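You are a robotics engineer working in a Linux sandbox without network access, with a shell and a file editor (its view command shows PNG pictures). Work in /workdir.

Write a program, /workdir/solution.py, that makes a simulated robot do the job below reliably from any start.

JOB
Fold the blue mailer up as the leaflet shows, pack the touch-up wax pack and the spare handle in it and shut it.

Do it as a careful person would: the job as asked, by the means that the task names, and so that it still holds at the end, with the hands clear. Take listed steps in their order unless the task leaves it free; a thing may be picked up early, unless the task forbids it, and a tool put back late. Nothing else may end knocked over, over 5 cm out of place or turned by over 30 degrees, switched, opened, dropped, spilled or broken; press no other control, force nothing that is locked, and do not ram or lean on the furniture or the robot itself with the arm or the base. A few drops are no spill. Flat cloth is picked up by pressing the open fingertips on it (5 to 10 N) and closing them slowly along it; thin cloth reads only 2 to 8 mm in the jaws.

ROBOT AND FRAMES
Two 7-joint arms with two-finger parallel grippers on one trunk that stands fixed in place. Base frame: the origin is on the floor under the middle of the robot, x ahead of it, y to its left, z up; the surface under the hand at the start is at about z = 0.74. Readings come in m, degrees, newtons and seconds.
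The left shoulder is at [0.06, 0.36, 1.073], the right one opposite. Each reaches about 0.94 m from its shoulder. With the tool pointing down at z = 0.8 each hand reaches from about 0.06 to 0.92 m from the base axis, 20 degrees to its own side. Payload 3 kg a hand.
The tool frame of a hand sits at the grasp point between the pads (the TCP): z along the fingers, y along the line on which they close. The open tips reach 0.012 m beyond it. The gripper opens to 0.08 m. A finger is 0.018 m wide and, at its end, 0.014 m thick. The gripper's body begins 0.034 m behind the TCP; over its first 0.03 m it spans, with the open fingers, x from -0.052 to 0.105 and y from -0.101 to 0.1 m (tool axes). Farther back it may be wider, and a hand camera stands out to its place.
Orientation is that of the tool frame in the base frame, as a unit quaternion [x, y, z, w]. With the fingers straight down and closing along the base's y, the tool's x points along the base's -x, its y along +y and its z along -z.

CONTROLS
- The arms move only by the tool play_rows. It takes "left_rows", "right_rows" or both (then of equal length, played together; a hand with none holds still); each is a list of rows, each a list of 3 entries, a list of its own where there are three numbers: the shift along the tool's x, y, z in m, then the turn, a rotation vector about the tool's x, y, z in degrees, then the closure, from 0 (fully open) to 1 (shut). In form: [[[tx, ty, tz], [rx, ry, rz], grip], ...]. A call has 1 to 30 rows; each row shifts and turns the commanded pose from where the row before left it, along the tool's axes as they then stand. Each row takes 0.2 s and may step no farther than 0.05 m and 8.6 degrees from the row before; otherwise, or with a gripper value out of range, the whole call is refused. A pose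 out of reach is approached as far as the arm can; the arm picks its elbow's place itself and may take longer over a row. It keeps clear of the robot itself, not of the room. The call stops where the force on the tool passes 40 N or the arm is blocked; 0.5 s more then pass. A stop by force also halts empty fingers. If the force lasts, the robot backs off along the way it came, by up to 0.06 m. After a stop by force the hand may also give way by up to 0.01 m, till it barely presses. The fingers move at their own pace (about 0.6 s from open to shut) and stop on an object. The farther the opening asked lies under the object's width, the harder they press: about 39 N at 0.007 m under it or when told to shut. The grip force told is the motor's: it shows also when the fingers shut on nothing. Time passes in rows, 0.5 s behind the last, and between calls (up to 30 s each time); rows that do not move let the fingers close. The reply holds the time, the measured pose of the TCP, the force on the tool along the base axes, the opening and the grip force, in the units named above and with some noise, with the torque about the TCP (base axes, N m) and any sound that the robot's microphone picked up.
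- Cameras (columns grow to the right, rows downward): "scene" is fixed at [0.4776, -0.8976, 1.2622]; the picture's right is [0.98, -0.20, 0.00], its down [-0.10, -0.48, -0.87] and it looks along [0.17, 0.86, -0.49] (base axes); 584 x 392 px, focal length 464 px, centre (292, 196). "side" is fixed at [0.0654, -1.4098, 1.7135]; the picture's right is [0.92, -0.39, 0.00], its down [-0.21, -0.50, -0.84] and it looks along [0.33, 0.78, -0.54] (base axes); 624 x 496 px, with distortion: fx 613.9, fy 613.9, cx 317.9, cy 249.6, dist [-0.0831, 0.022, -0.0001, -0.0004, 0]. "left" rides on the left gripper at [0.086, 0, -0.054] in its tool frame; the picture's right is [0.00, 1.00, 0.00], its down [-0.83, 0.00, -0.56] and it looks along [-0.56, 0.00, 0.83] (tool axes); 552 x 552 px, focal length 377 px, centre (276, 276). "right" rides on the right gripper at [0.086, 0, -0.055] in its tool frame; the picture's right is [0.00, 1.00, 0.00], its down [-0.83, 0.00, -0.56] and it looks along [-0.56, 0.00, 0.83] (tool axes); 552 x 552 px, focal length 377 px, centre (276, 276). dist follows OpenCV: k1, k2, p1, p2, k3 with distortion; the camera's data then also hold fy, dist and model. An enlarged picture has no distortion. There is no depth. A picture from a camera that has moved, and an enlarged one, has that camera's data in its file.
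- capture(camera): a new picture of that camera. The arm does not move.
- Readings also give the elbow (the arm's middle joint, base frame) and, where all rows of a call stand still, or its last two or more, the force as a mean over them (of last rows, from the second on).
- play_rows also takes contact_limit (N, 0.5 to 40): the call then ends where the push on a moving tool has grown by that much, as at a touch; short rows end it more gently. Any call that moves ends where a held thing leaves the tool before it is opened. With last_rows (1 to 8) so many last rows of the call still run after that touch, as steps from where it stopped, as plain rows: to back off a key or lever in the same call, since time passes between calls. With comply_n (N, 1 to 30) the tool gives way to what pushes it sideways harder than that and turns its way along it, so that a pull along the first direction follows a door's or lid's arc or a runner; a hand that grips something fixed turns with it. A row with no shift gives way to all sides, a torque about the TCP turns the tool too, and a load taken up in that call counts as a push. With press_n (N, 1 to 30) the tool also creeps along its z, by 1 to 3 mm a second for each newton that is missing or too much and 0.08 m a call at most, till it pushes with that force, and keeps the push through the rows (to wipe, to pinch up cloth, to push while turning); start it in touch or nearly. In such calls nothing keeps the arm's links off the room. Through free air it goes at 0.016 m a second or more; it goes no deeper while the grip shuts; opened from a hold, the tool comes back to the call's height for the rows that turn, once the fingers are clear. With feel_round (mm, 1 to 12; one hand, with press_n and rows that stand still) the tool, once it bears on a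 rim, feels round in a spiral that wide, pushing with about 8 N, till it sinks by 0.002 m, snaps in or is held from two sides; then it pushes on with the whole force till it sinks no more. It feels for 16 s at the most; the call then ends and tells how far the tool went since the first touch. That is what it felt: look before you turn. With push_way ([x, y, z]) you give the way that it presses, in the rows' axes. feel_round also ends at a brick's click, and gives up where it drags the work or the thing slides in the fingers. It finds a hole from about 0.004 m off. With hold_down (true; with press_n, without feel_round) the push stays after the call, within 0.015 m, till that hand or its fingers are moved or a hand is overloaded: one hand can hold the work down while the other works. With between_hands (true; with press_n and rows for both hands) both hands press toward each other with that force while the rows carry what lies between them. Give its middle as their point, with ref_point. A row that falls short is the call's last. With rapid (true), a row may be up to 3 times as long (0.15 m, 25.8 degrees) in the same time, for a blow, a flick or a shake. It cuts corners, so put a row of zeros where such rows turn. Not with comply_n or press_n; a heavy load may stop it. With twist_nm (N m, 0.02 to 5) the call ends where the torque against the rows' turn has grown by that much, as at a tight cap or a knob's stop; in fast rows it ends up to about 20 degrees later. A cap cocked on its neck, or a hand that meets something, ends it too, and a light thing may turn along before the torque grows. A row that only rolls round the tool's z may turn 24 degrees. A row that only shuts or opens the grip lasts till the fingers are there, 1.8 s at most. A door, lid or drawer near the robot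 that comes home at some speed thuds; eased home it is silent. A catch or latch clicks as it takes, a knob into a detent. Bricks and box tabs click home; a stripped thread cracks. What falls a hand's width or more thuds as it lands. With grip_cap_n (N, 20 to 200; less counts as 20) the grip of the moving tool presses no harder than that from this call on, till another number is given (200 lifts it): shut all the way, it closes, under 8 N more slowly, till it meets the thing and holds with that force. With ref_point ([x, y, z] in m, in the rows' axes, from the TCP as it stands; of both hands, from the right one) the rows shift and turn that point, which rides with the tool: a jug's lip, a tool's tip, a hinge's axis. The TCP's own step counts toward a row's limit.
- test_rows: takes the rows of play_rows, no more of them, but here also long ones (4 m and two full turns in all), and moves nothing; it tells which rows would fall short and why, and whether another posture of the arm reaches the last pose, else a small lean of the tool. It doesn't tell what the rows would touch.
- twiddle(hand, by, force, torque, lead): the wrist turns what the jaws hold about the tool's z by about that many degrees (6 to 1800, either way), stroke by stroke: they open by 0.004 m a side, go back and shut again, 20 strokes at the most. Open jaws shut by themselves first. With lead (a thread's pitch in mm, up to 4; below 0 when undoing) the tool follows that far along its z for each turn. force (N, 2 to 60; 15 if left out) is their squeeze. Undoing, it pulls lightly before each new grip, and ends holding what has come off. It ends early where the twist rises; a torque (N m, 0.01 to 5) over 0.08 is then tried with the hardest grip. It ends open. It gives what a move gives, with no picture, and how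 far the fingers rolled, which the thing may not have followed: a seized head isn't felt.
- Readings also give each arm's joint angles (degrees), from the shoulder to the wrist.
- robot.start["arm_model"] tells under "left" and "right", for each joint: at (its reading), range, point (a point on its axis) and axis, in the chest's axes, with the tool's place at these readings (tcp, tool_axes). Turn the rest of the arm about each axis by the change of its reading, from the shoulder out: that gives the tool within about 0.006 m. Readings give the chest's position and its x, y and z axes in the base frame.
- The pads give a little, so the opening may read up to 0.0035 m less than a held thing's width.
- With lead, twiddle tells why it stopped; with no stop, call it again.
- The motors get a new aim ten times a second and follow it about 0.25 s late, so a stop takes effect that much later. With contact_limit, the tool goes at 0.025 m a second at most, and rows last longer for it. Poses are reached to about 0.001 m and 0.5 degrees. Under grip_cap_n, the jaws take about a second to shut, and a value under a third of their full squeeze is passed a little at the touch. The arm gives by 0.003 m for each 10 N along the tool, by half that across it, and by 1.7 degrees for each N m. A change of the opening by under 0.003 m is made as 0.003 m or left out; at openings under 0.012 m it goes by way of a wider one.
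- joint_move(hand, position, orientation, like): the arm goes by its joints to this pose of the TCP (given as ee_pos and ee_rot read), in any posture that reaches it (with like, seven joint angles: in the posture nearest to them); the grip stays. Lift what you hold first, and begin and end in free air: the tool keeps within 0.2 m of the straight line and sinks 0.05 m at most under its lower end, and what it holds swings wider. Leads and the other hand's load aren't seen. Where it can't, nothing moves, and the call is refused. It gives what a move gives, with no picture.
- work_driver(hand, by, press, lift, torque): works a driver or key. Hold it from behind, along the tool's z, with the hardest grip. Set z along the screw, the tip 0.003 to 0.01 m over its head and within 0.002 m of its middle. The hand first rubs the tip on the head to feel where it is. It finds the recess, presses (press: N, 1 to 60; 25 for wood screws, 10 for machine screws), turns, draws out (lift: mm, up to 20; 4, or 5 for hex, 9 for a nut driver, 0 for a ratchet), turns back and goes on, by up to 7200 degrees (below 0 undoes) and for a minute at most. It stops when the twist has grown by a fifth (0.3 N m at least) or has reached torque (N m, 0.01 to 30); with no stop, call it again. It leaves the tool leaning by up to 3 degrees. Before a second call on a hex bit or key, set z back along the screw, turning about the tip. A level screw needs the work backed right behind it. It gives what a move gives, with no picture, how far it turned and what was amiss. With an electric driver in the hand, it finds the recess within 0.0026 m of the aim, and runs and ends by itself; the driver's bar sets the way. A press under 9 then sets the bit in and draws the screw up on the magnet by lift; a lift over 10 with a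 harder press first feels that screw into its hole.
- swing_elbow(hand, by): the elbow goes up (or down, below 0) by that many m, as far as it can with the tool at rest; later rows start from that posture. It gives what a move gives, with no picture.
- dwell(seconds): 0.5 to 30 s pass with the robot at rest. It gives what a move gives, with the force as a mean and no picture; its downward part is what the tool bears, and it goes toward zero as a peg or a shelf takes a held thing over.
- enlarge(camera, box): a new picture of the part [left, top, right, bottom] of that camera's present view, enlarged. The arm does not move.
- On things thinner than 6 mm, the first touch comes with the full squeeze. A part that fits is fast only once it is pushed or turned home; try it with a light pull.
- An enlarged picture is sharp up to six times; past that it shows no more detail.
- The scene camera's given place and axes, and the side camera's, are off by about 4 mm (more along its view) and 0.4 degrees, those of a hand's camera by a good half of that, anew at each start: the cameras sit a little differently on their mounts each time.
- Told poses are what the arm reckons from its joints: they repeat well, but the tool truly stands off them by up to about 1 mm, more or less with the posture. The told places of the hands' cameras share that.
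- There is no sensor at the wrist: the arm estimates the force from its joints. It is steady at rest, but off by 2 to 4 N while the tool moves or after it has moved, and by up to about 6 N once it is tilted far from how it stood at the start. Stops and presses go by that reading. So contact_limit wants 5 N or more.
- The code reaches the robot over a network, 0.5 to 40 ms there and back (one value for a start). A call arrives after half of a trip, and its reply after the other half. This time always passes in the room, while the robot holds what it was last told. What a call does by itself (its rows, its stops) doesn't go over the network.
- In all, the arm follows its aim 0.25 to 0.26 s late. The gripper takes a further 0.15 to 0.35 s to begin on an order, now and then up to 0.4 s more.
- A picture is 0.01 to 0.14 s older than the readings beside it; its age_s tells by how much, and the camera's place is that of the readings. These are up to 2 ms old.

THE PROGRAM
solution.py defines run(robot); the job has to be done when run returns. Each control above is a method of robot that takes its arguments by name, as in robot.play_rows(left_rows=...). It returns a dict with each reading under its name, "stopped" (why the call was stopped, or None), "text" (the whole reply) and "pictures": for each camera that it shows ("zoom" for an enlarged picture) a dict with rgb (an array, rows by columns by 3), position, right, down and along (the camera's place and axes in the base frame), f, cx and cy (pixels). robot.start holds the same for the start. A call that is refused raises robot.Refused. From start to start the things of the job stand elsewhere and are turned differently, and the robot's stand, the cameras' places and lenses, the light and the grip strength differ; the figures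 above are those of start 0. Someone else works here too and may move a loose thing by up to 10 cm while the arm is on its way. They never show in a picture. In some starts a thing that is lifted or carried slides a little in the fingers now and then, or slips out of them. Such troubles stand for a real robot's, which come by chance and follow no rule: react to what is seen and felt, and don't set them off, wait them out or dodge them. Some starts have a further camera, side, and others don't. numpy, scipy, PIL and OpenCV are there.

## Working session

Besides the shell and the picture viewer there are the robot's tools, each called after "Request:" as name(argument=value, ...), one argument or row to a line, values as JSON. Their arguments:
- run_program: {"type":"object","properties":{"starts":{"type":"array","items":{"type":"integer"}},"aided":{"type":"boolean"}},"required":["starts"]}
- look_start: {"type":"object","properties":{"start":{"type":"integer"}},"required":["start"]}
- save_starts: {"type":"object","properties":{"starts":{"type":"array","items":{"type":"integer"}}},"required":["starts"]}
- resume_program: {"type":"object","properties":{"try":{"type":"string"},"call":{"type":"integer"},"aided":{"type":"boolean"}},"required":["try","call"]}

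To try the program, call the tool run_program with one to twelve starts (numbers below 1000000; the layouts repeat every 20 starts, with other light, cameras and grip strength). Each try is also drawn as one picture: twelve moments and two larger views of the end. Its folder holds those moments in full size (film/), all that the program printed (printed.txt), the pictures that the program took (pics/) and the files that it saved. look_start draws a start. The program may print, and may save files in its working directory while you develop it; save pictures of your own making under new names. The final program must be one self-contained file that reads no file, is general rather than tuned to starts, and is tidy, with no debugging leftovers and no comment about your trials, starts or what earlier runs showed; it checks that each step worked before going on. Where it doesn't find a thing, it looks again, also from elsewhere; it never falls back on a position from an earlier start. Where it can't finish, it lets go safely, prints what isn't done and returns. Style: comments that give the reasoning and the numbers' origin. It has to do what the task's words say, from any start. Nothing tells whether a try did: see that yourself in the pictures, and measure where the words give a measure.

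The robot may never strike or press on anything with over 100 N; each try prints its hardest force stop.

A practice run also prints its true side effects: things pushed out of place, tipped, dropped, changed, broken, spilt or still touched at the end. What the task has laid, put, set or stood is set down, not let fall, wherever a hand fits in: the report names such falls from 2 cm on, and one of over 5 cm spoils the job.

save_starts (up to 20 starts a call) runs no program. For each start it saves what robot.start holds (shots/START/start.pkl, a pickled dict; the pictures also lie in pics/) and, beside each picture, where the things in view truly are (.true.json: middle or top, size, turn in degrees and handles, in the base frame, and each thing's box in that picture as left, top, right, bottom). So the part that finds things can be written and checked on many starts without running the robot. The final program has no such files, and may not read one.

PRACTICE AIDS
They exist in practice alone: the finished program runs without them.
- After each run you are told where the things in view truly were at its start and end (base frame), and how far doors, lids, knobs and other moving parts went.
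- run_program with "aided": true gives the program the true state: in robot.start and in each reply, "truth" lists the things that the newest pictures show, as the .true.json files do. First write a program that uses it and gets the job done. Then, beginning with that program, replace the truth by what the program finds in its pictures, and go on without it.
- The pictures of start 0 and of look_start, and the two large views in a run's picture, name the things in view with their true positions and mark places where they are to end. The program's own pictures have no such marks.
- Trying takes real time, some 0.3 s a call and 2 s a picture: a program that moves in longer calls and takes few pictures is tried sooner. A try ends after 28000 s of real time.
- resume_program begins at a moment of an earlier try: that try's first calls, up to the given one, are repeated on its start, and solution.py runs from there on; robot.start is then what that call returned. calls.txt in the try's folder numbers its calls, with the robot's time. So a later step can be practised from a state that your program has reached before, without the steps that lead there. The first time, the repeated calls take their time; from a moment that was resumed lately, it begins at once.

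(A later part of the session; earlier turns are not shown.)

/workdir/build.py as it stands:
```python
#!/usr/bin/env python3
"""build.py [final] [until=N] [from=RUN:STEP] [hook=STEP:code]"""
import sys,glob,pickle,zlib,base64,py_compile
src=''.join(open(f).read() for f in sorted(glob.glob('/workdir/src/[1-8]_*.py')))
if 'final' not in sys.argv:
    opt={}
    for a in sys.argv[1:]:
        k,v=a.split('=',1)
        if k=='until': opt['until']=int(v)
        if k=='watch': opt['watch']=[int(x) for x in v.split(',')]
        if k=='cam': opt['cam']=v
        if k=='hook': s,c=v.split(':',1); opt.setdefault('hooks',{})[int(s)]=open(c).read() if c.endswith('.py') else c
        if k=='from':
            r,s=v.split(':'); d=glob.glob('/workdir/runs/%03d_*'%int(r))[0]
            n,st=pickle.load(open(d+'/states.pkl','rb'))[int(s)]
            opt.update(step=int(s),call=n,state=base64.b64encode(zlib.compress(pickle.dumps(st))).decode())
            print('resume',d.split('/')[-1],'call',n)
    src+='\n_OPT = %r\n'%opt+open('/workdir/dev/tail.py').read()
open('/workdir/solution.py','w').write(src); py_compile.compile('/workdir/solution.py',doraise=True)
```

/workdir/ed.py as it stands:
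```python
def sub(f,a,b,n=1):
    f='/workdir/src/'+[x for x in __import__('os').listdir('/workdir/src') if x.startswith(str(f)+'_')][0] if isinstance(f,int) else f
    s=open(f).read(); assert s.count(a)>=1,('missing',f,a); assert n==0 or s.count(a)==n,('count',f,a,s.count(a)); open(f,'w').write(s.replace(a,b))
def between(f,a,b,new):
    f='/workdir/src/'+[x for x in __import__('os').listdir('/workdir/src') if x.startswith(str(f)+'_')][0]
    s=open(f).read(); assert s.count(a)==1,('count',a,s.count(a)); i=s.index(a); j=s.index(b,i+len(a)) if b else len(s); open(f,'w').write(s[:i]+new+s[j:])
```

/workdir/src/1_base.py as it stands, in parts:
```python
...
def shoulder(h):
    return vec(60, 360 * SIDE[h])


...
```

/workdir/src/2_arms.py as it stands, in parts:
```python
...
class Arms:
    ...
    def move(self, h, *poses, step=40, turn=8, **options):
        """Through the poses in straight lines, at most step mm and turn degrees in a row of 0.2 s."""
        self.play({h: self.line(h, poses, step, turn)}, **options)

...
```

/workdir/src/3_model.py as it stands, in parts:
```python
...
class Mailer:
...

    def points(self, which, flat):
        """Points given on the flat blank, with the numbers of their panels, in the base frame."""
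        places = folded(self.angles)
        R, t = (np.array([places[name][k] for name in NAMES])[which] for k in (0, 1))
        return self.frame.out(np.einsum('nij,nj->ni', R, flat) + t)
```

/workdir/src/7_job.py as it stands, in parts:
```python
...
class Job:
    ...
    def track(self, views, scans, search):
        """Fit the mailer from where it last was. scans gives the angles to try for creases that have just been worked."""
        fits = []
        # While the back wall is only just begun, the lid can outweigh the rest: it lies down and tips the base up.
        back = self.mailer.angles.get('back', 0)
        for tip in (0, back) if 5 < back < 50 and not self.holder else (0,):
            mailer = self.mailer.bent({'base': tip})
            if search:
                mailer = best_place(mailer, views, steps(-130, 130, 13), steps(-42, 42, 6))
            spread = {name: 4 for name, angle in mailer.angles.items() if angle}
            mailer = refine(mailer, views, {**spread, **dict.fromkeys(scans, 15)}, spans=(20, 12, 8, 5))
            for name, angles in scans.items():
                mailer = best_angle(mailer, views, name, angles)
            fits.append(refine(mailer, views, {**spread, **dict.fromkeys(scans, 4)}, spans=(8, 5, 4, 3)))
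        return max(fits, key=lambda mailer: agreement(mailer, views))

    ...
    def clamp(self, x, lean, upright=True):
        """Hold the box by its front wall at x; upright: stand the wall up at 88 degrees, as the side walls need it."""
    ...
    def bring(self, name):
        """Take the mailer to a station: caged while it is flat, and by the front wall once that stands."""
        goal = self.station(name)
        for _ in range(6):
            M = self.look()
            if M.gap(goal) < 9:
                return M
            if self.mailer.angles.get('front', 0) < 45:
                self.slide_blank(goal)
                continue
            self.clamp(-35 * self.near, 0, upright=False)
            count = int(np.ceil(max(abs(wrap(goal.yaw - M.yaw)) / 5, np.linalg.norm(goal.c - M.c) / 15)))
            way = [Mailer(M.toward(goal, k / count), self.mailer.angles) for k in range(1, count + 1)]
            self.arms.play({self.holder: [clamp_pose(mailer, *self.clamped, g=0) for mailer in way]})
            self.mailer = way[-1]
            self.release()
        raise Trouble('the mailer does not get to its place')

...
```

```bash
cd /workdir && python3 - <<'E'
from ed import *
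sub(7,"""            self.clamp(-35 * self.near, 0, upright=False)
""","""            # Pads that lie square to the wall cling to it when they open, so the hand leans: away from the shoulder.
            self.clamp(-35 * self.near, -10 if name == 'square' else 10, upright=False)
""")
E
./build.py from=45:6
```

```text
resume 045_start19 call 181
```

Request:
resume_program(
  try="045_start19",
  call=181,
  aided=true,
)

```text
start 19: the program ran to its end; ended at 954 s after 370 calls; force stops 0; side effects: none; picture: runs/050_start19/film.png
truly, at the start (base frame, m): blue mailer middle [0.681, -0.153, 0.741], turned 5.0 degrees; touch-up wax pack middle [0.759, -0.361, 0.749], turned -13.0 degrees; blue mailer inside top [0.681, -0.149, 0.743], turned 5.0 degrees; spare handle middle [0.811, 0.333, 0.749], turned 105.0 degrees; blue mailer tuck flap middle [0.658, 0.093, 0.741], turned to -0.0 degrees (shut 90.0, open 0.0); blue mailer lid middle [0.665, 0.014, 0.741], turned to -0.0 degrees (shut 90.0, open 0.0); blue mailer left front ear middle [0.576, -0.246, 0.741], turned to -0.0 degrees (shut 90.0, open 0.0); blue mailer right lid wing middle [0.769, 0.024, 0.741], turned to 0.0 degrees (shut 90.0, open 0.0); blue mailer left lid wing middle [0.561, 0.004, 0.741], turned to 0.0 degrees (shut 90.0, open 0.0); blue mailer left wall top middle [0.524, -0.168, 0.741], turned to -0.0 degrees (shut 90.0, open 0.0); blue mailer left inner wall middle [0.491, -0.171, 0.741], turned to -0.0 degrees (shut 90.0, open 0.0); blue mailer front wall middle [0.689, -0.237, 0.741], turned to 0.0 degrees (shut 90.0, open 0.0); blue mailer left outer wall middle [0.558, -0.164, 0.741], turned to -0.0 degrees (shut 90.0, open 0.0); blue mailer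 back wall middle [0.673, -0.068, 0.741], turned to -0.0 degrees (shut 90.0, open 0.0); blue mailer right back ear middle [0.786, -0.059, 0.741], turned to 0.0 degrees (shut 90.0, open 0.0); blue mailer left back ear middle [0.56, -0.081, 0.741], turned to 0.0 degrees (shut 90.0, open 0.0)
truly, at the end (base frame, m): blue mailer inside top [0.642, 0.0, 0.743], turned -89.0 degrees; spare handle middle [0.613, 0.004, 0.752], turned 89.0 degrees; blue mailer right wall top middle [0.639, -0.09, 0.803], turned to 81.0 degrees (shut 90.0, open 0.0); blue mailer left wall top middle [0.637, 0.09, 0.803], turned to 80.7 degrees (shut 90.0, open 0.0); blue mailer right lid wing middle [0.64, -0.08, 0.778], turned to 93.7 degrees (shut 90.0, open 0.0); blue mailer right outer wall middle [0.639, -0.093, 0.772], turned to 89.6 degrees (shut 90.0, open 0.0); blue mailer right inner wall middle [0.639, -0.086, 0.774], turned to 98.2 degrees (shut 90.0, open 0.0); blue mailer left lid wing middle [0.638, 0.082, 0.778], turned to 89.0 degrees (shut 90.0, open 0.0); blue mailer left outer wall middle [0.637, 0.094, 0.772], turned to 89.6 degrees (shut 90.0, open 0.0); blue mailer left inner wall middle [0.637, 0.086, 0.774], turned to 98.5 degrees (shut 90.0, open 0.0); blue mailer left front ear middle [0.606, 0.09, 0.771], turned to 89.5 degrees (shut 90.0, open 0.0); blue mailer right back ear middle [0.668, -0.09, 0.77], turned to 89.5 degrees (shut 90.0, open 0.0); blue mailer left back ear middle [0.666, 0.09, 0.77], turned to 89.5 degrees (shut 90.0, open 0.0); blue mailer lid middle [0.638, 0.0, 0.8], turned to 91.3 degrees (shut 90.0, open 0.0); blue mailer front wall middle [0.583, -0.001, 0.772], turned to 89.2 degrees (shut 90.0, open 0.0); blue mailer tuck flap middle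 [0.586, 0.0, 0.771], turned to 88.3 degrees (shut 90.0, open 0.0)
truly, parts that move: blue mailer tuck flap turns from 90 (shut) to 0 (open) degrees: -0 at the start, -0 to 117.2 on the way, 88.3 at the end; blue mailer lid turns from 90 (shut) to 0 (open) degrees: -0 at the start, -107.3 to 91.3 on the way, 91.3 at the end; blue mailer left front ear turns from 90 (shut) to 0 (open) degrees: -0 at the start, -0 to 148.9 on the way, 89.5 at the end; blue mailer right lid wing turns from 90 (shut) to 0 (open) degrees: 0 at the start, 0 to 162.9 on the way, 93.7 at the end; blue mailer left lid wing turns from 90 (shut) to 0 (open) degrees: 0 at the start, 0 to 153 on the way, 89 at the end; blue mailer left wall top turns from 90 (shut) to 0 (open) degrees: -0 at the start, -0.1 to 99.3 on the way, 80.7 at the end; blue mailer left inner wall turns from 90 (shut) to 0 (open) degrees: -0 at the start, -0 to 106 on the way, 98.5 at the end; blue mailer front wall turns from 90 (shut) to 0 (open) degrees: 0 at the start, 0 to 89.8 on the way, 89.2 at the end
The mailer is folded, packed and shut.
```

```bash
cd /workdir && ./L - 90
```

```text
/workdir/runs/050_start19
== 6 turning the box to the robot  #181 t=316 peak=1
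  v0,1 0.83 0s (693.0 -106.2 7.7) err[-0.0 2.1 -0.2] F75 L4 B85 be+-9 be--8(-11)
  v3,4 0.89 0s (637.3 1.4 -89.6) err[-1.4 0.3 0.4] F75 L3 B82 be+-10 be--10
== 7 folding the left front ear  #205 t=351 peak=3
  v5,6 0.89 0s (637.3 1.4 -89.6) err[-1.4 0.3 0.4] F75 L3 B82 be+-10 be--10
  v8 0.88 0s (636.4 0.5 -89.9) err[-0.5 -0.8 -0.1] F88 L3 B80 be+-13(-11) be--11
  v9 0.90 0s (636.9 0.1 -89.8) err[-0.1 -0.9 -0.0] F88 L4 B78 be+-13 be--11 fe-85
== 8 folding the left back ear  #231 t=390 peak=3
  v10 0.90 0s (636.9 0.1 -89.8) err[-0.1 -0.9 -0.0] F88 L4 B78 be+-13 be--11 fe-85
  v11 0.90 0s (636.9 -0.3 -89.9) err[-0.1 -0.3 -0.2] F88 L4 B75 be+-13 be-83 fe-84
== 9 folding the right front ear  #243 t=422 peak=3
  v12,13 0.88 0s (638.0 0.9 -89.6) err[-0.9 0.0 0.4] F76 L2 B76 be+-10 be-85 fe-85
  v15 0.92 0s (638.9 3.1 -89.4) err[-2.7 -0.1 0.0] F88 L4 B75 be+-10 be-84 fe-85
  v16 0.92 0s (638.8 2.7 -89.3) err[-2.7 -0.2 -0.1] F88 L4 B75 be+-10 be-84 fe-85 fe+87
== 10 folding the right back ear  #272 t=466 peak=3
  v17 0.92 0s (638.9 2.8 -89.3) err[-2.8 -0.1 -0.1] F88 L4 B75 be+-10 be-84 fe-85 fe+87
  v18 0.94 0s (638.8 2.9 -89.3) err[-2.9 -0.2 -0.1] F88 L4 B72 be+87 be-84 fe-85 fe+86
== 11 raising the right side wall  #283 t=497 peak=4
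  v19 0.93 0s (638.7 2.9 -89.3) err[-3.1 -0.2 0.1] F88 L4 B72 be+87 be-84 fe-85 fe+86
  v20 0.93 0s (638.5 3.3 -89.3) err[-3.1 -0.3 0.2] F88 L4 B72 be+86 be-84 fe-85 fe+86 o+36
== 12 rolling the right side wall in  #300 t=531 peak=3
  v21 0.92 0s (638.5 3.3 -89.3) err[-3.1 -0.2 0.2] F88 L4 B72 be+86 be-84 fe-85 fe+86 o+36
  STOP #311 stopped in row 21 (right hand): the held thing left the tool; the commanded pose is now th [ 1.  -1.4 -0.4] [-1.   2.6 -0.5]
  STOP #314 stopped in row 2 (right hand): the held thing left the tool; the commanded pose is now the [ 0.7 -1.5 -1.1] [-0.1  1.3  0.7]
  #316 heard: click, click
  v22 0.90 0s (638.8 5.3 -89.5) err[-2.8 0.9 -0.0] F89 L4 B87 be+82 be-84 fe-85 fe+83(90) o+90 t+81 i+98
== 13 raising the left side wall  #333 t=592 peak=28
  v23,24 0.81 0s (638.2 3.9 -89.4) err[-1.8 0.0 -0.4] F90 L4 B87 be+84(90) be-85 fe-86 fe+85(90) o+90 t+79 i+98
  v26 0.90 0s (637.1 1.6 -89.9) err[0.4 -0.8 -0.7] F89 L3 B88 be+84(90) be-83 fe-83 fe+85(90) o+90 t+79 i+98
  v27 0.88 0s (636.7 0.7 -89.7) err[0.3 -1.3 -0.5] F89 L4 B87 be+84(90) be-83 fe-84 fe+85(90) o+90 t+79 i+98 o-35
== 14 rolling the left side wall in  #367 t=645 peak=12
  v28 0.88 0s (636.7 0.7 -89.7) err[0.3 -1.3 -0.5] F89 L4 B87 be+84(90) be-83 fe-84 fe+85(90) o+90 t+79 i+98 o-35
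  #382 heard: click, click
  v29 0.91 0s (637.1 0.5 -89.5) err[0.6 -0.9 -0.3] F89 L5(2) B88 be+84(90) be-82 fe-83(90) fe+85(90) o+90 t+79 i+98 o-88 t-81 i-98
== 15 folding the left wing  #392 t=688 peak=27
  v30 0.91 0s (637.0 0.4 -89.5) err[0.6 -0.9 -0.3] F89 L5(2) B88 be+84(90) be-82 fe-82(90) fe+85(90) o+90 t+79 i+98 o-88 t-81 i-98
  v31 0.85 0s (637.3 -0.6 -89.6) err[1.8 -0.8 -0.2] F89 L1 B89 be+84(90) be-82 fe-82(90) fe+85(90) o+90 t+79 i+98 o-87 t-81 i-98 w-90
== 16 folding the right wing  #404 t=720 peak=4
  v32,33 0.75 0s (638.3 0.9 -89.4) err[0.1 0.3 -0.0] F90 L0 B90 be+88 be-83 fe-84(90) fe+88 o+91 t+76(81) i+97 o-89 t-80 i-98 w-87
  v35 0.80 0s (639.3 5.9 -89.2) err[-4.3 0.6 -0.0] F89 L2 B90 be+83 be-83(90) fe-84(90) fe+82(90) o+90 t+76(81) i+97 o-89 t-80 i-98 w-87
  v36 0.81 0s (638.7 4.8 -89.4) err[-3.4 0.6 0.1] F89 L3 B88 be+82 be-83(90) fe-84(90) fe+82(90) o+90 t+76(81) i+97 o-89 t-80 i-98 w-87 w+102
== 17 folding the tuck flap  #434 t=772 peak=3
  v37 0.81 0s (638.7 4.9 -89.4) err[-3.5 -0.2 0.0] F89 L2 B89 be+82 be-83(90) fe-84(90) fe+82(90) o+90 t+76(81) i+97 o-89 t-80 i-98 w-86 w+94
  v38,39 0.77 1s (638.7 3.0 -89.4) err[-1.6 0.8 -0.0] F90 L-60 B89 be+84(90) be-85 fe-86(90) fe+85(90) o+89 t+73(81) i+97 o-90 t-77(81) i-97 w-88 w+94 T60
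== 18 packing the wax pack  #455 t=807 peak=4
  v40,41 0.77 0s (638.8 2.9 -89.4) err[-1.6 0.8 -0.0] F90 L-60 B89 be+85(90) be-85 fe-86(90) fe+85(90) o+89 t+68(81) i+96(98) o-90 t-74(81) i-97 w-88 w+94 T60
  v42 wax pack (784.2 -437.8 -1.6) 0.98 ([0.782, -0.438, 0.749], -2.0)
  v43 wax pack (783.9 -437.7 -1.5) 0.99 ([0.782, -0.438, 0.749], -2.0)
  v44 0.88 0s (638.1 0.5 -89.5) err[0.8 0.1 -0.1] F89 L-60 B87 be+85(90) be-82 fe-82 fe+84(90) o+88 t+62(81) i+95(98) o-89 t-74(81) i-97 w-87 w+94 T61
== 19 packing the handle  #479 t=840 peak=2
  v45,46 0.79 0s (638.5 2.6 -89.4) err[-1.2 0.5 -0.0] F90 L-59 B88 be+85(90) be-85 fe-85(90) fe+86(90) o+88 t+55(81) i+93(98) o-90 t-70(81) i-96(98) w-88 w+94 T60
  v47 handle (784.9 412.8 -177.0) 0.89 ([0.785, 0.412, 0.749], -177.0)
  v48 handle (785.3 412.9 -177.1) 0.89 ([0.785, 0.412, 0.749], -177.0)
  v49 0.86 0s (640.0 4.9 -89.7) err[-3.4 2.1 -0.3] F89 L-62 B90 be+83 be-85(90) fe-85(90) fe+82 o+91 t+55(81) i+93 o-88 t-64(81) i-95(98) w-88 w+93 T61
== 20 shutting the lid  #504 t=876 peak=2
  v50,51 0.77 0s (638.4 3.3 -89.5) err[-1.9 0.5 -0.1] F90 L-59 B88 be+84(90) be-85 fe-86(90) fe+85(90) o+86(90) t+53(81) i+94(98) o-89 t-56(81) i-93(98) w-88 w+93 T60
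  v53 0.85 0s (640.4 4.7 -89.9) err[-3.3 2.4 -0.5] F89 L-61 B90 be+83 be-85(90) fe-86(90) fe+82 o+91 t+53(81) i+94(98) o-90 t-52(81) i-93(98) w-89 w+92 T61
  v54 0.68 0s (640.5 4.5 -90.4) err[-3.2 2.6 -1.0] F89 L18 B90 be+83 be-85(90) fe-86(90) fe+82 o+92 t+53 i+94(98) o-90 t-52(81) i-93(98) w-89 w+93 T60
  v55,56 0.81 1s (638.2 3.2 -89.4) err[-3.3 0.2 -0.1] F89 L95(91) B91 be+84(90) be-89 fe-88 fe+82(90) o+86(90) t+51(81) i+94(98) o-89 t-51(81) i-94(98) w-89 w+93 T90
PRINT The mailer is folded, packed and shut.
END #551 t=954 peak=17 cpu=11
```

View /workdir/runs/050_start19/film.png

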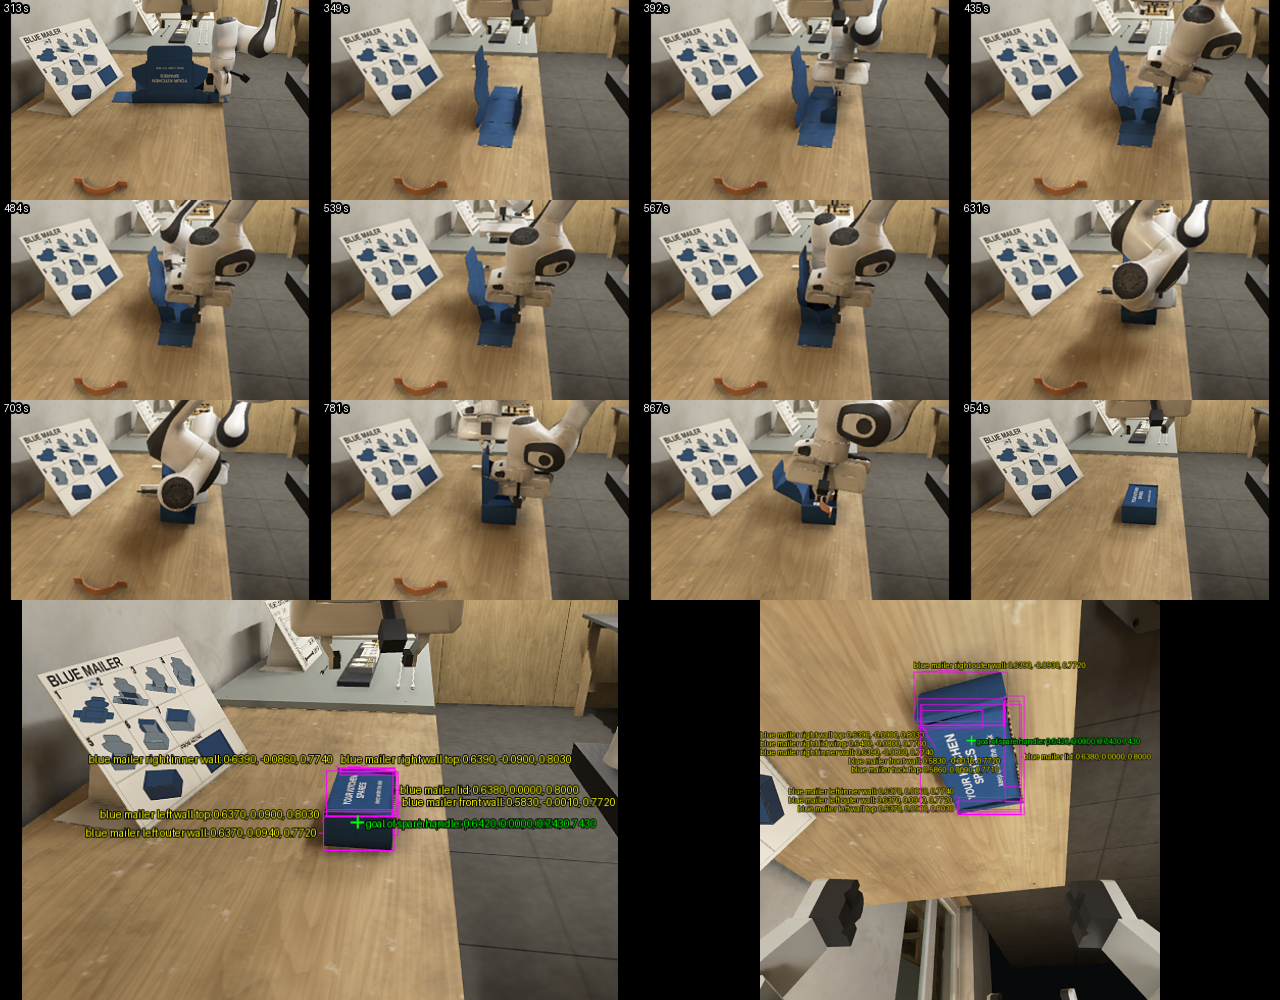

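```bash
cd /workdir && cp -r src src_050 && python3 - <<'E'
from ed import *
sub(7,"""            spread = {name: 4 for name, angle in mailer.angles.items() if angle}
""","""            spread = {name: 4 for name, angle in mailer.angles.items() if angle and not mailer.locked(name)}
""")
sub(3,"""    def points(self, which, flat):""","""    def locked(self, name):
        \"\"\"Once a side wall's tabs are in, its three creases and the two ears inside it no longer move.\"\"\"
        return name[0] in ('outer', 'top', 'inner', 'front ear', 'back ear') and ('inner', name[1]) in self.angles

    def points(self, which, flat):""")
E
./build.py; nproc; cat L
```

```text
2
#!/bin/bash
# L [run] [lines]: log of a run
if [ -z "$1" ] || [ "$1" = - ]; then d=$(ls -d /workdir/runs/* | tail -1); else d=$(ls -d /workdir/runs/$(printf %03d $1)_*); fi
echo $d; cut -c1-330 $d/log.txt | tail -${2:-90}
```

Request:
run_program(
  starts=[0,8,2],
  aided=true,
)

```text
start 0: the program ran to its end; ended at 404 s after 253 calls; force stops 0; side effects: none; picture: runs/051_start0/film.png
truly, at the start (base frame, m): blue mailer middle [0.578, -0.051, 0.741], turned -142.0 degrees; touch-up wax pack middle [0.622, -0.421, 0.749], turned 110.0 degrees; blue mailer inside top [0.581, -0.054, 0.743], turned -142.0 degrees; spare handle middle [0.597, 0.211, 0.749], turned 175.0 degrees; blue mailer left front ear middle [0.616, 0.084, 0.741], turned to -0.0 degrees (shut 90.0, open 0.0); blue mailer left inner wall middle [0.728, 0.067, 0.741], turned to 0.0 degrees (shut 90.0, open 0.0); blue mailer left wall top middle [0.702, 0.047, 0.741], turned to 0.0 degrees (shut 90.0, open 0.0); blue mailer left outer wall middle [0.675, 0.026, 0.741], turned to -0.0 degrees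 (shut 90.0, open 0.0); blue mailer front wall middle [0.526, 0.015, 0.741], turned to 0.0 degrees (shut 90.0, open 0.0); blue mailer right back ear middle [0.541, -0.187, 0.741], turned to 0.0 degrees (shut 90.0, open 0.0); blue mailer right inner wall middle [0.429, -0.17, 0.741], turned to -0.0 degrees (shut 90.0, open 0.0); blue mailer right wall top middle [0.455, -0.149, 0.741], turned to -0.0 degrees (shut 90.0, open 0.0); blue mailer right lid wing middle [0.601, -0.248, 0.741], turned to 0.0 degrees (shut 90.0, open 0.0); blue mailer right outer wall middle [0.481, -0.128, 0.741], turned to -0.0 degrees (shut 90.0, open 0.0); blue mailer left back ear middle [0.719, -0.046, 0.741], turned to 0.0 degrees (shut 90.0, open 0.0); blue mailer right front ear middle [0.438, -0.057, 0.741], turned to -0.0 degrees (shut 90.0, open 0.0)
truly, at the end (base frame, m): blue mailer middle [0.601, 0.0, 0.741], turned -90.0 degrees; touch-up wax pack middle [0.694, -0.409, 0.749], turned -180.0 degrees; blue mailer inside top [0.605, 0.0, 0.743], turned -90.0 degrees; spare handle middle [0.619, 0.411, 0.749], turned -180.0 degrees; blue mailer tuck flap middle [0.663, 0.001, 0.934], turned to 1.2 degrees (shut 90.0, open 0.0); blue mailer lid middle [0.662, 0.001, 0.855], turned to 5.8 degrees (shut 90.0, open 0.0); blue mailer front wall middle [0.539, 0.0, 0.771], turned to 75.2 degrees (shut 90.0, open 0.0); blue mailer left lid wing middle [0.661, 0.105, 0.855], turned to 0.0 degrees (shut 90.0, open 0.0); blue mailer left front ear middle [0.538, 0.114, 0.77], turned to -0.5 degrees (shut 90.0, open 0.0); blue mailer right lid wing middle [0.663, -0.104, 0.855], turned to 0.4 degrees (shut 90.0, open 0.0); blue mailer back wall middle [0.658, 0.001, 0.772], turned to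 83.5 degrees (shut 90.0, open 0.0); blue mailer right front ear middle [0.54, -0.114, 0.77], turned to -0.5 degrees (shut 90.0, open 0.0); blue mailer left outer wall middle [0.6, 0.124, 0.742], turned to 0.4 degrees (shut 90.0, open 0.0); blue mailer left back ear middle [0.661, 0.114, 0.77], turned to -10.3 degrees (shut 90.0, open 0.0); blue mailer left wall top middle [0.6, 0.158, 0.742], turned to 0.0 degrees (shut 90.0, open 0.0); blue mailer left inner wall middle [0.599, 0.192, 0.742], turned to 0.0 degrees (shut 90.0, open 0.0)
truly, parts that move: blue mailer left front ear turns from 90 (shut) to 0 (open) degrees: -0 at the start, -0.5 to 0.1 on the way, -0.5 at the end; blue mailer left inner wall turns from 90 (shut) to 0 (open) degrees: 0 at the start, 0 to 0 on the way, 0 at the end; blue mailer left wall top turns from 90 (shut) to 0 (open) degrees: 0 at the start, 0 to 0 on the way, 0 at the end; blue mailer left outer wall turns from 90 (shut) to 0 (open) degrees: -0 at the start, -0 to 0.4 on the way, 0.4 at the end; blue mailer front wall turns from 90 (shut) to 0 (open) degrees: 0 at the start, 0 to 134.5 on the way, 75.2 at the end; blue mailer right back ear turns from 90 (shut) to 0 (open) degrees: 0 at the start, -26.4 to 0 on the way, -10.3 at the end; blue mailer right inner wall turns from 90 (shut) to 0 (open) degrees: -0 at the start, -0 to 0.1 on the way, 0.1 at the end; blue mailer right wall top turns from 90 (shut) to 0 (open) degrees: -0 at the start, -0.1 to -0 on the way, -0.1 at the end
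setting the wax pack aside: the jaws missed the wax pack
turning the box to the robot: the left hand fell short of its aim
Not done: turning the box to the robot, folding the left front ear, folding the left back ear, folding the right front ear, folding the right back ear, raising the right side wall, rolling the right side wall in, raising the left side wall, rolling the left side wall in, folding the left wing, folding the right wing, folding the tuck flap, packing the wax pack, packing the handle, shutting the lid

start 8: the program ran to its end; ended at 342 s after 246 calls; force stops 1, the hardest at 40 N; side effects: none; picture: runs/051_start8/film.png
truly, at the start (base frame, m): blue mailer middle [0.679, 0.167, 0.741], turned 136.0 degrees; touch-up wax pack middle [0.68, -0.315, 0.749], turned 66.0 degrees; blue mailer inside top [0.676, 0.164, 0.743], turned 136.0 degrees; spare handle middle [0.838, 0.312, 0.749], turned -75.0 degrees; blue mailer tuck flap middle [0.508, -0.01, 0.741], turned to -0.0 degrees (shut 90.0, open 0.0); blue mailer left lid wing middle [0.637, -0.026, 0.741], turned to 0.0 degrees (shut 90.0, open 0.0); blue mailer lid middle [0.563, 0.047, 0.741], turned to -0.0 degrees (shut 90.0, open 0.0); blue mailer left back ear middle [0.703, 0.028, 0.741], turned to 0.0 degrees (shut 90.0, open 0.0); blue mailer back wall middle [0.62, 0.106, 0.741], turned to -0.0 degrees (shut 90.0, open 0.0); blue mailer right lid wing middle [0.488, 0.119, 0.741], turned to -0.0 degrees (shut 90.0, open 0.0); blue mailer right back ear middle [0.54, 0.187, 0.741], turned to 0.0 degrees (shut 90.0, open 0.0); blue mailer left outer wall middle [0.768, 0.081, 0.741], turned to -0.0 degrees (shut 90.0, open 0.0); blue mailer left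 wall top middle [0.793, 0.057, 0.741], turned to 0.0 degrees (shut 90.0, open 0.0); blue mailer left inner wall middle [0.816, 0.034, 0.741], turned to 0.0 degrees (shut 90.0, open 0.0)
truly, at the end (base frame, m): blue mailer middle [0.576, 0.06, 0.742], turned -180.0 degrees; touch-up wax pack middle [0.715, -0.421, 0.749], turned 0.0 degrees; blue mailer inside top [0.576, 0.056, 0.743], turned -180.0 degrees; spare handle middle [0.786, 0.409, 0.749], turned 0.0 degrees; blue mailer front wall middle [0.576, 0.122, 0.771], turned to 74.5 degrees (shut 90.0, open 0.0); blue mailer left front ear middle [0.689, 0.122, 0.77], turned to -0.0 degrees (shut 90.0, open 0.0); blue mailer left outer wall middle [0.7, 0.06, 0.742], turned to 0.1 degrees (shut 90.0, open 0.0); blue mailer right front ear middle [0.462, 0.121, 0.77], turned to -0.0 degrees (shut 90.0, open 0.0); blue mailer back wall middle [0.576, -0.025, 0.742], turned to -0.0 degrees (shut 90.0, open 0.0); blue mailer left wall top middle [0.734, 0.06, 0.742], turned to 0.0 degrees (shut 90.0, open 0.0); blue mailer left back ear middle [0.69, -0.023, 0.742], turned to 0.0 degrees (shut 90.0, open 0.0); blue mailer left inner wall middle [0.767, 0.061, 0.742], turned to 0.0 degrees (shut 90.0, open 0.0); blue mailer right outer wall middle [0.452, 0.059, 0.741], turned to -1.2 degrees (shut 90.0, open 0.0); blue mailer right back ear middle [0.463, -0.024, 0.741], turned to -0.0 degrees (shut 90.0, open 0.0); blue mailer lid middle [0.577, -0.108, 0.741], turned to 0.0 degrees (shut 90.0, open 0.0); blue mailer right wall top middle [0.418, 0.059, 0.74], turned to 0.0 degrees (shut 90.0, open 0.0)
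truly, parts that move: blue mailer tuck flap turns from 90 (shut) to 0 (open) degrees: -0 at the start, -0 to -0 on the way, 0 at the end; blue mailer left lid wing turns from 90 (shut) to 0 (open) degrees: 0 at the start, 0 to 0 on the way, 0 at the end; blue mailer lid turns from 90 (shut) to 0 (open) degrees: -0 at the start, -0 to -0 on the way, 0 at the end; blue mailer left back ear turns from 90 (shut) to 0 (open) degrees: 0 at the start, 0 to 0 on the way, 0 at the end; blue mailer back wall turns from 90 (shut) to 0 (open) degrees: -0 at the start, -0 to 1.8 on the way, -0 at the end; blue mailer right lid wing turns from 90 (shut) to 0 (open) degrees: -0 at the start, -0 to -0 on the way, -0 at the end; blue mailer right back ear turns from 90 (shut) to 0 (open) degrees: 0 at the start, 0 to 0 on the way, -0 at the end; blue mailer left outer wall turns from 90 (shut) to 0 (open) degrees: -0 at the start, -0 to 0.4 on the way, 0.1 at the end
setting the wax pack aside: stopped in row 9 (right hand): the held thing left the tool; the commanded pose is now the measured one
folding the front wall: stopped in row 11 (right hand): the force on the tool passed its limit at 40 N (the readings are from after the stop); the commanded pose is now the measured one
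starting the back wall: the card does not overhang enough
starting the back wall: the card does not overhang enough
starting the back wall: the card does not overhang enough
Not done: starting the back wall, folding the back wall, turning the box to the robot, folding the left front ear, folding the left back ear, folding the right front ear, folding the right back ear, raising the right side wall, rolling the right side wall in, raising the left side wall, rolling the left side wall in, folding the left wing, folding the right wing, folding the tuck flap, packing the wax pack, packing the handle, shutting the lid

start 2: the program ran to its end; ended at 101 s after 71 calls; force stops 0; side effects: none; picture: runs/051_start2/film.png
truly, at the start (base frame, m): blue mailer middle [0.614, 0.023, 0.741], turned -56.0 degrees; touch-up wax pack middle [0.644, -0.27, 0.749], turned -83.0 degrees; blue mailer inside top [0.618, 0.026, 0.743], turned -56.0 degrees; spare handle middle [0.814, 0.302, 0.749], turned -153.0 degrees; blue mailer right front ear middle [0.609, -0.117, 0.741], turned to -0.0 degrees (shut 90.0, open 0.0); blue mailer right inner wall middle [0.721, -0.135, 0.741], turned to 0.0 degrees (shut 90.0, open 0.0); blue mailer right wall top middle [0.703, -0.107, 0.741], turned to 0.0 degrees (shut 90.0, open 0.0); blue mailer right outer wall middle [0.684, -0.079, 0.741], turned to -0.0 degrees (shut 90.0, open 0.0); blue mailer front wall middle [0.544, -0.024, 0.741], turned to 0.0 degrees (shut 90.0, open 0.0); blue mailer right back ear middle [0.747, -0.024, 0.741], turned to 0.0 degrees (shut 90.0, open 0.0); blue mailer back wall middle [0.684, 0.071, 0.741], turned to -0.0 degrees (shut 90.0, open 0.0); blue mailer right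 lid wing middle [0.812, 0.031, 0.741], turned to 0.0 degrees (shut 90.0, open 0.0); blue mailer left front ear middle [0.482, 0.071, 0.741], turned to -0.0 degrees (shut 90.0, open 0.0); blue mailer lid middle [0.753, 0.117, 0.741], turned to -0.0 degrees (shut 90.0, open 0.0); blue mailer left outer wall middle [0.545, 0.126, 0.741], turned to -0.0 degrees (shut 90.0, open 0.0)
truly, at the end (base frame, m): blue mailer middle [0.614, 0.023, 0.741], turned -56.0 degrees; touch-up wax pack middle [0.644, -0.27, 0.749], turned -83.0 degrees; blue mailer inside top [0.618, 0.026, 0.743], turned -56.0 degrees; spare handle middle [0.814, 0.302, 0.749], turned -153.0 degrees; blue mailer right inner wall middle [0.721, -0.135, 0.741], turned to 0.0 degrees (shut 90.0, open 0.0); blue mailer left lid wing middle [0.695, 0.204, 0.741], turned to 0.0 degrees (shut 90.0, open 0.0); blue mailer right wall top middle [0.703, -0.107, 0.741], turned to 0.0 degrees (shut 90.0, open 0.0); blue mailer right outer wall middle [0.684, -0.079, 0.741], turned to -0.0 degrees (shut 90.0, open 0.0); blue mailer lid middle [0.753, 0.117, 0.741], turned to -0.0 degrees (shut 90.0, open 0.0); blue mailer tuck flap middle [0.819, 0.161, 0.741], turned to -0.0 degrees (shut 90.0, open 0.0); blue mailer left back ear middle [0.62, 0.164, 0.741], turned to 0.0 degrees (shut 90.0, open 0.0); blue mailer right front ear middle [0.609, -0.117, 0.741], turned to -0.0 degrees (shut 90.0, open 0.0); blue mailer right back ear middle [0.747, -0.024, 0.741], turned to 0.0 degrees (shut 90.0, open 0.0); blue mailer back wall middle [0.684, 0.071, 0.741], turned to -0.0 degrees (shut 90.0, open 0.0); blue mailer right lid wing middle [0.812, 0.031, 0.741], turned to 0.0 degrees (shut 90.0, open 0.0); blue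 mailer left outer wall middle [0.545, 0.126, 0.741], turned to -0.0 degrees (shut 90.0, open 0.0)
truly, parts that move: blue mailer right front ear turns from 90 (shut) to 0 (open) degrees: -0 at the start, -0 to -0 on the way, -0 at the end; blue mailer right inner wall turns from 90 (shut) to 0 (open) degrees: 0 at the start, 0 to 0 on the way, 0 at the end; blue mailer right wall top turns from 90 (shut) to 0 (open) degrees: 0 at the start, 0 to 0 on the way, 0 at the end; blue mailer right outer wall turns from 90 (shut) to 0 (open) degrees: -0 at the start, -0 to -0 on the way, -0 at the end; blue mailer front wall turns from 90 (shut) to 0 (open) degrees: 0 at the start, 0 to 0 on the way, 0 at the end; blue mailer right back ear turns from 90 (shut) to 0 (open) degrees: 0 at the start, 0 to 0 on the way, 0 at the end; blue mailer back wall turns from 90 (shut) to 0 (open) degrees: -0 at the start, -0 to -0 on the way, -0 at the end; blue mailer right lid wing turns from 90 (shut) to 0 (open) degrees: 0 at the start, 0 to 0 on the way, 0 at the end
finding the blank: the table's edge is not in view
finding the blank: the table's edge is not in view
finding the blank: the table's edge is not in view
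Not done: finding the blank, setting the wax pack aside, setting the handle aside, folding the front wall, starting the back wall, folding the back wall, turning the box to the robot, folding the left front ear, folding the left back ear, folding the right front ear, folding the right back ear, raising the right side wall, rolling the right side wall in, raising the left side wall, rolling the left side wall in, folding the left wing, folding the right wing, folding the tuck flap, packing the wax pack, packing the handle, shutting the lid
```

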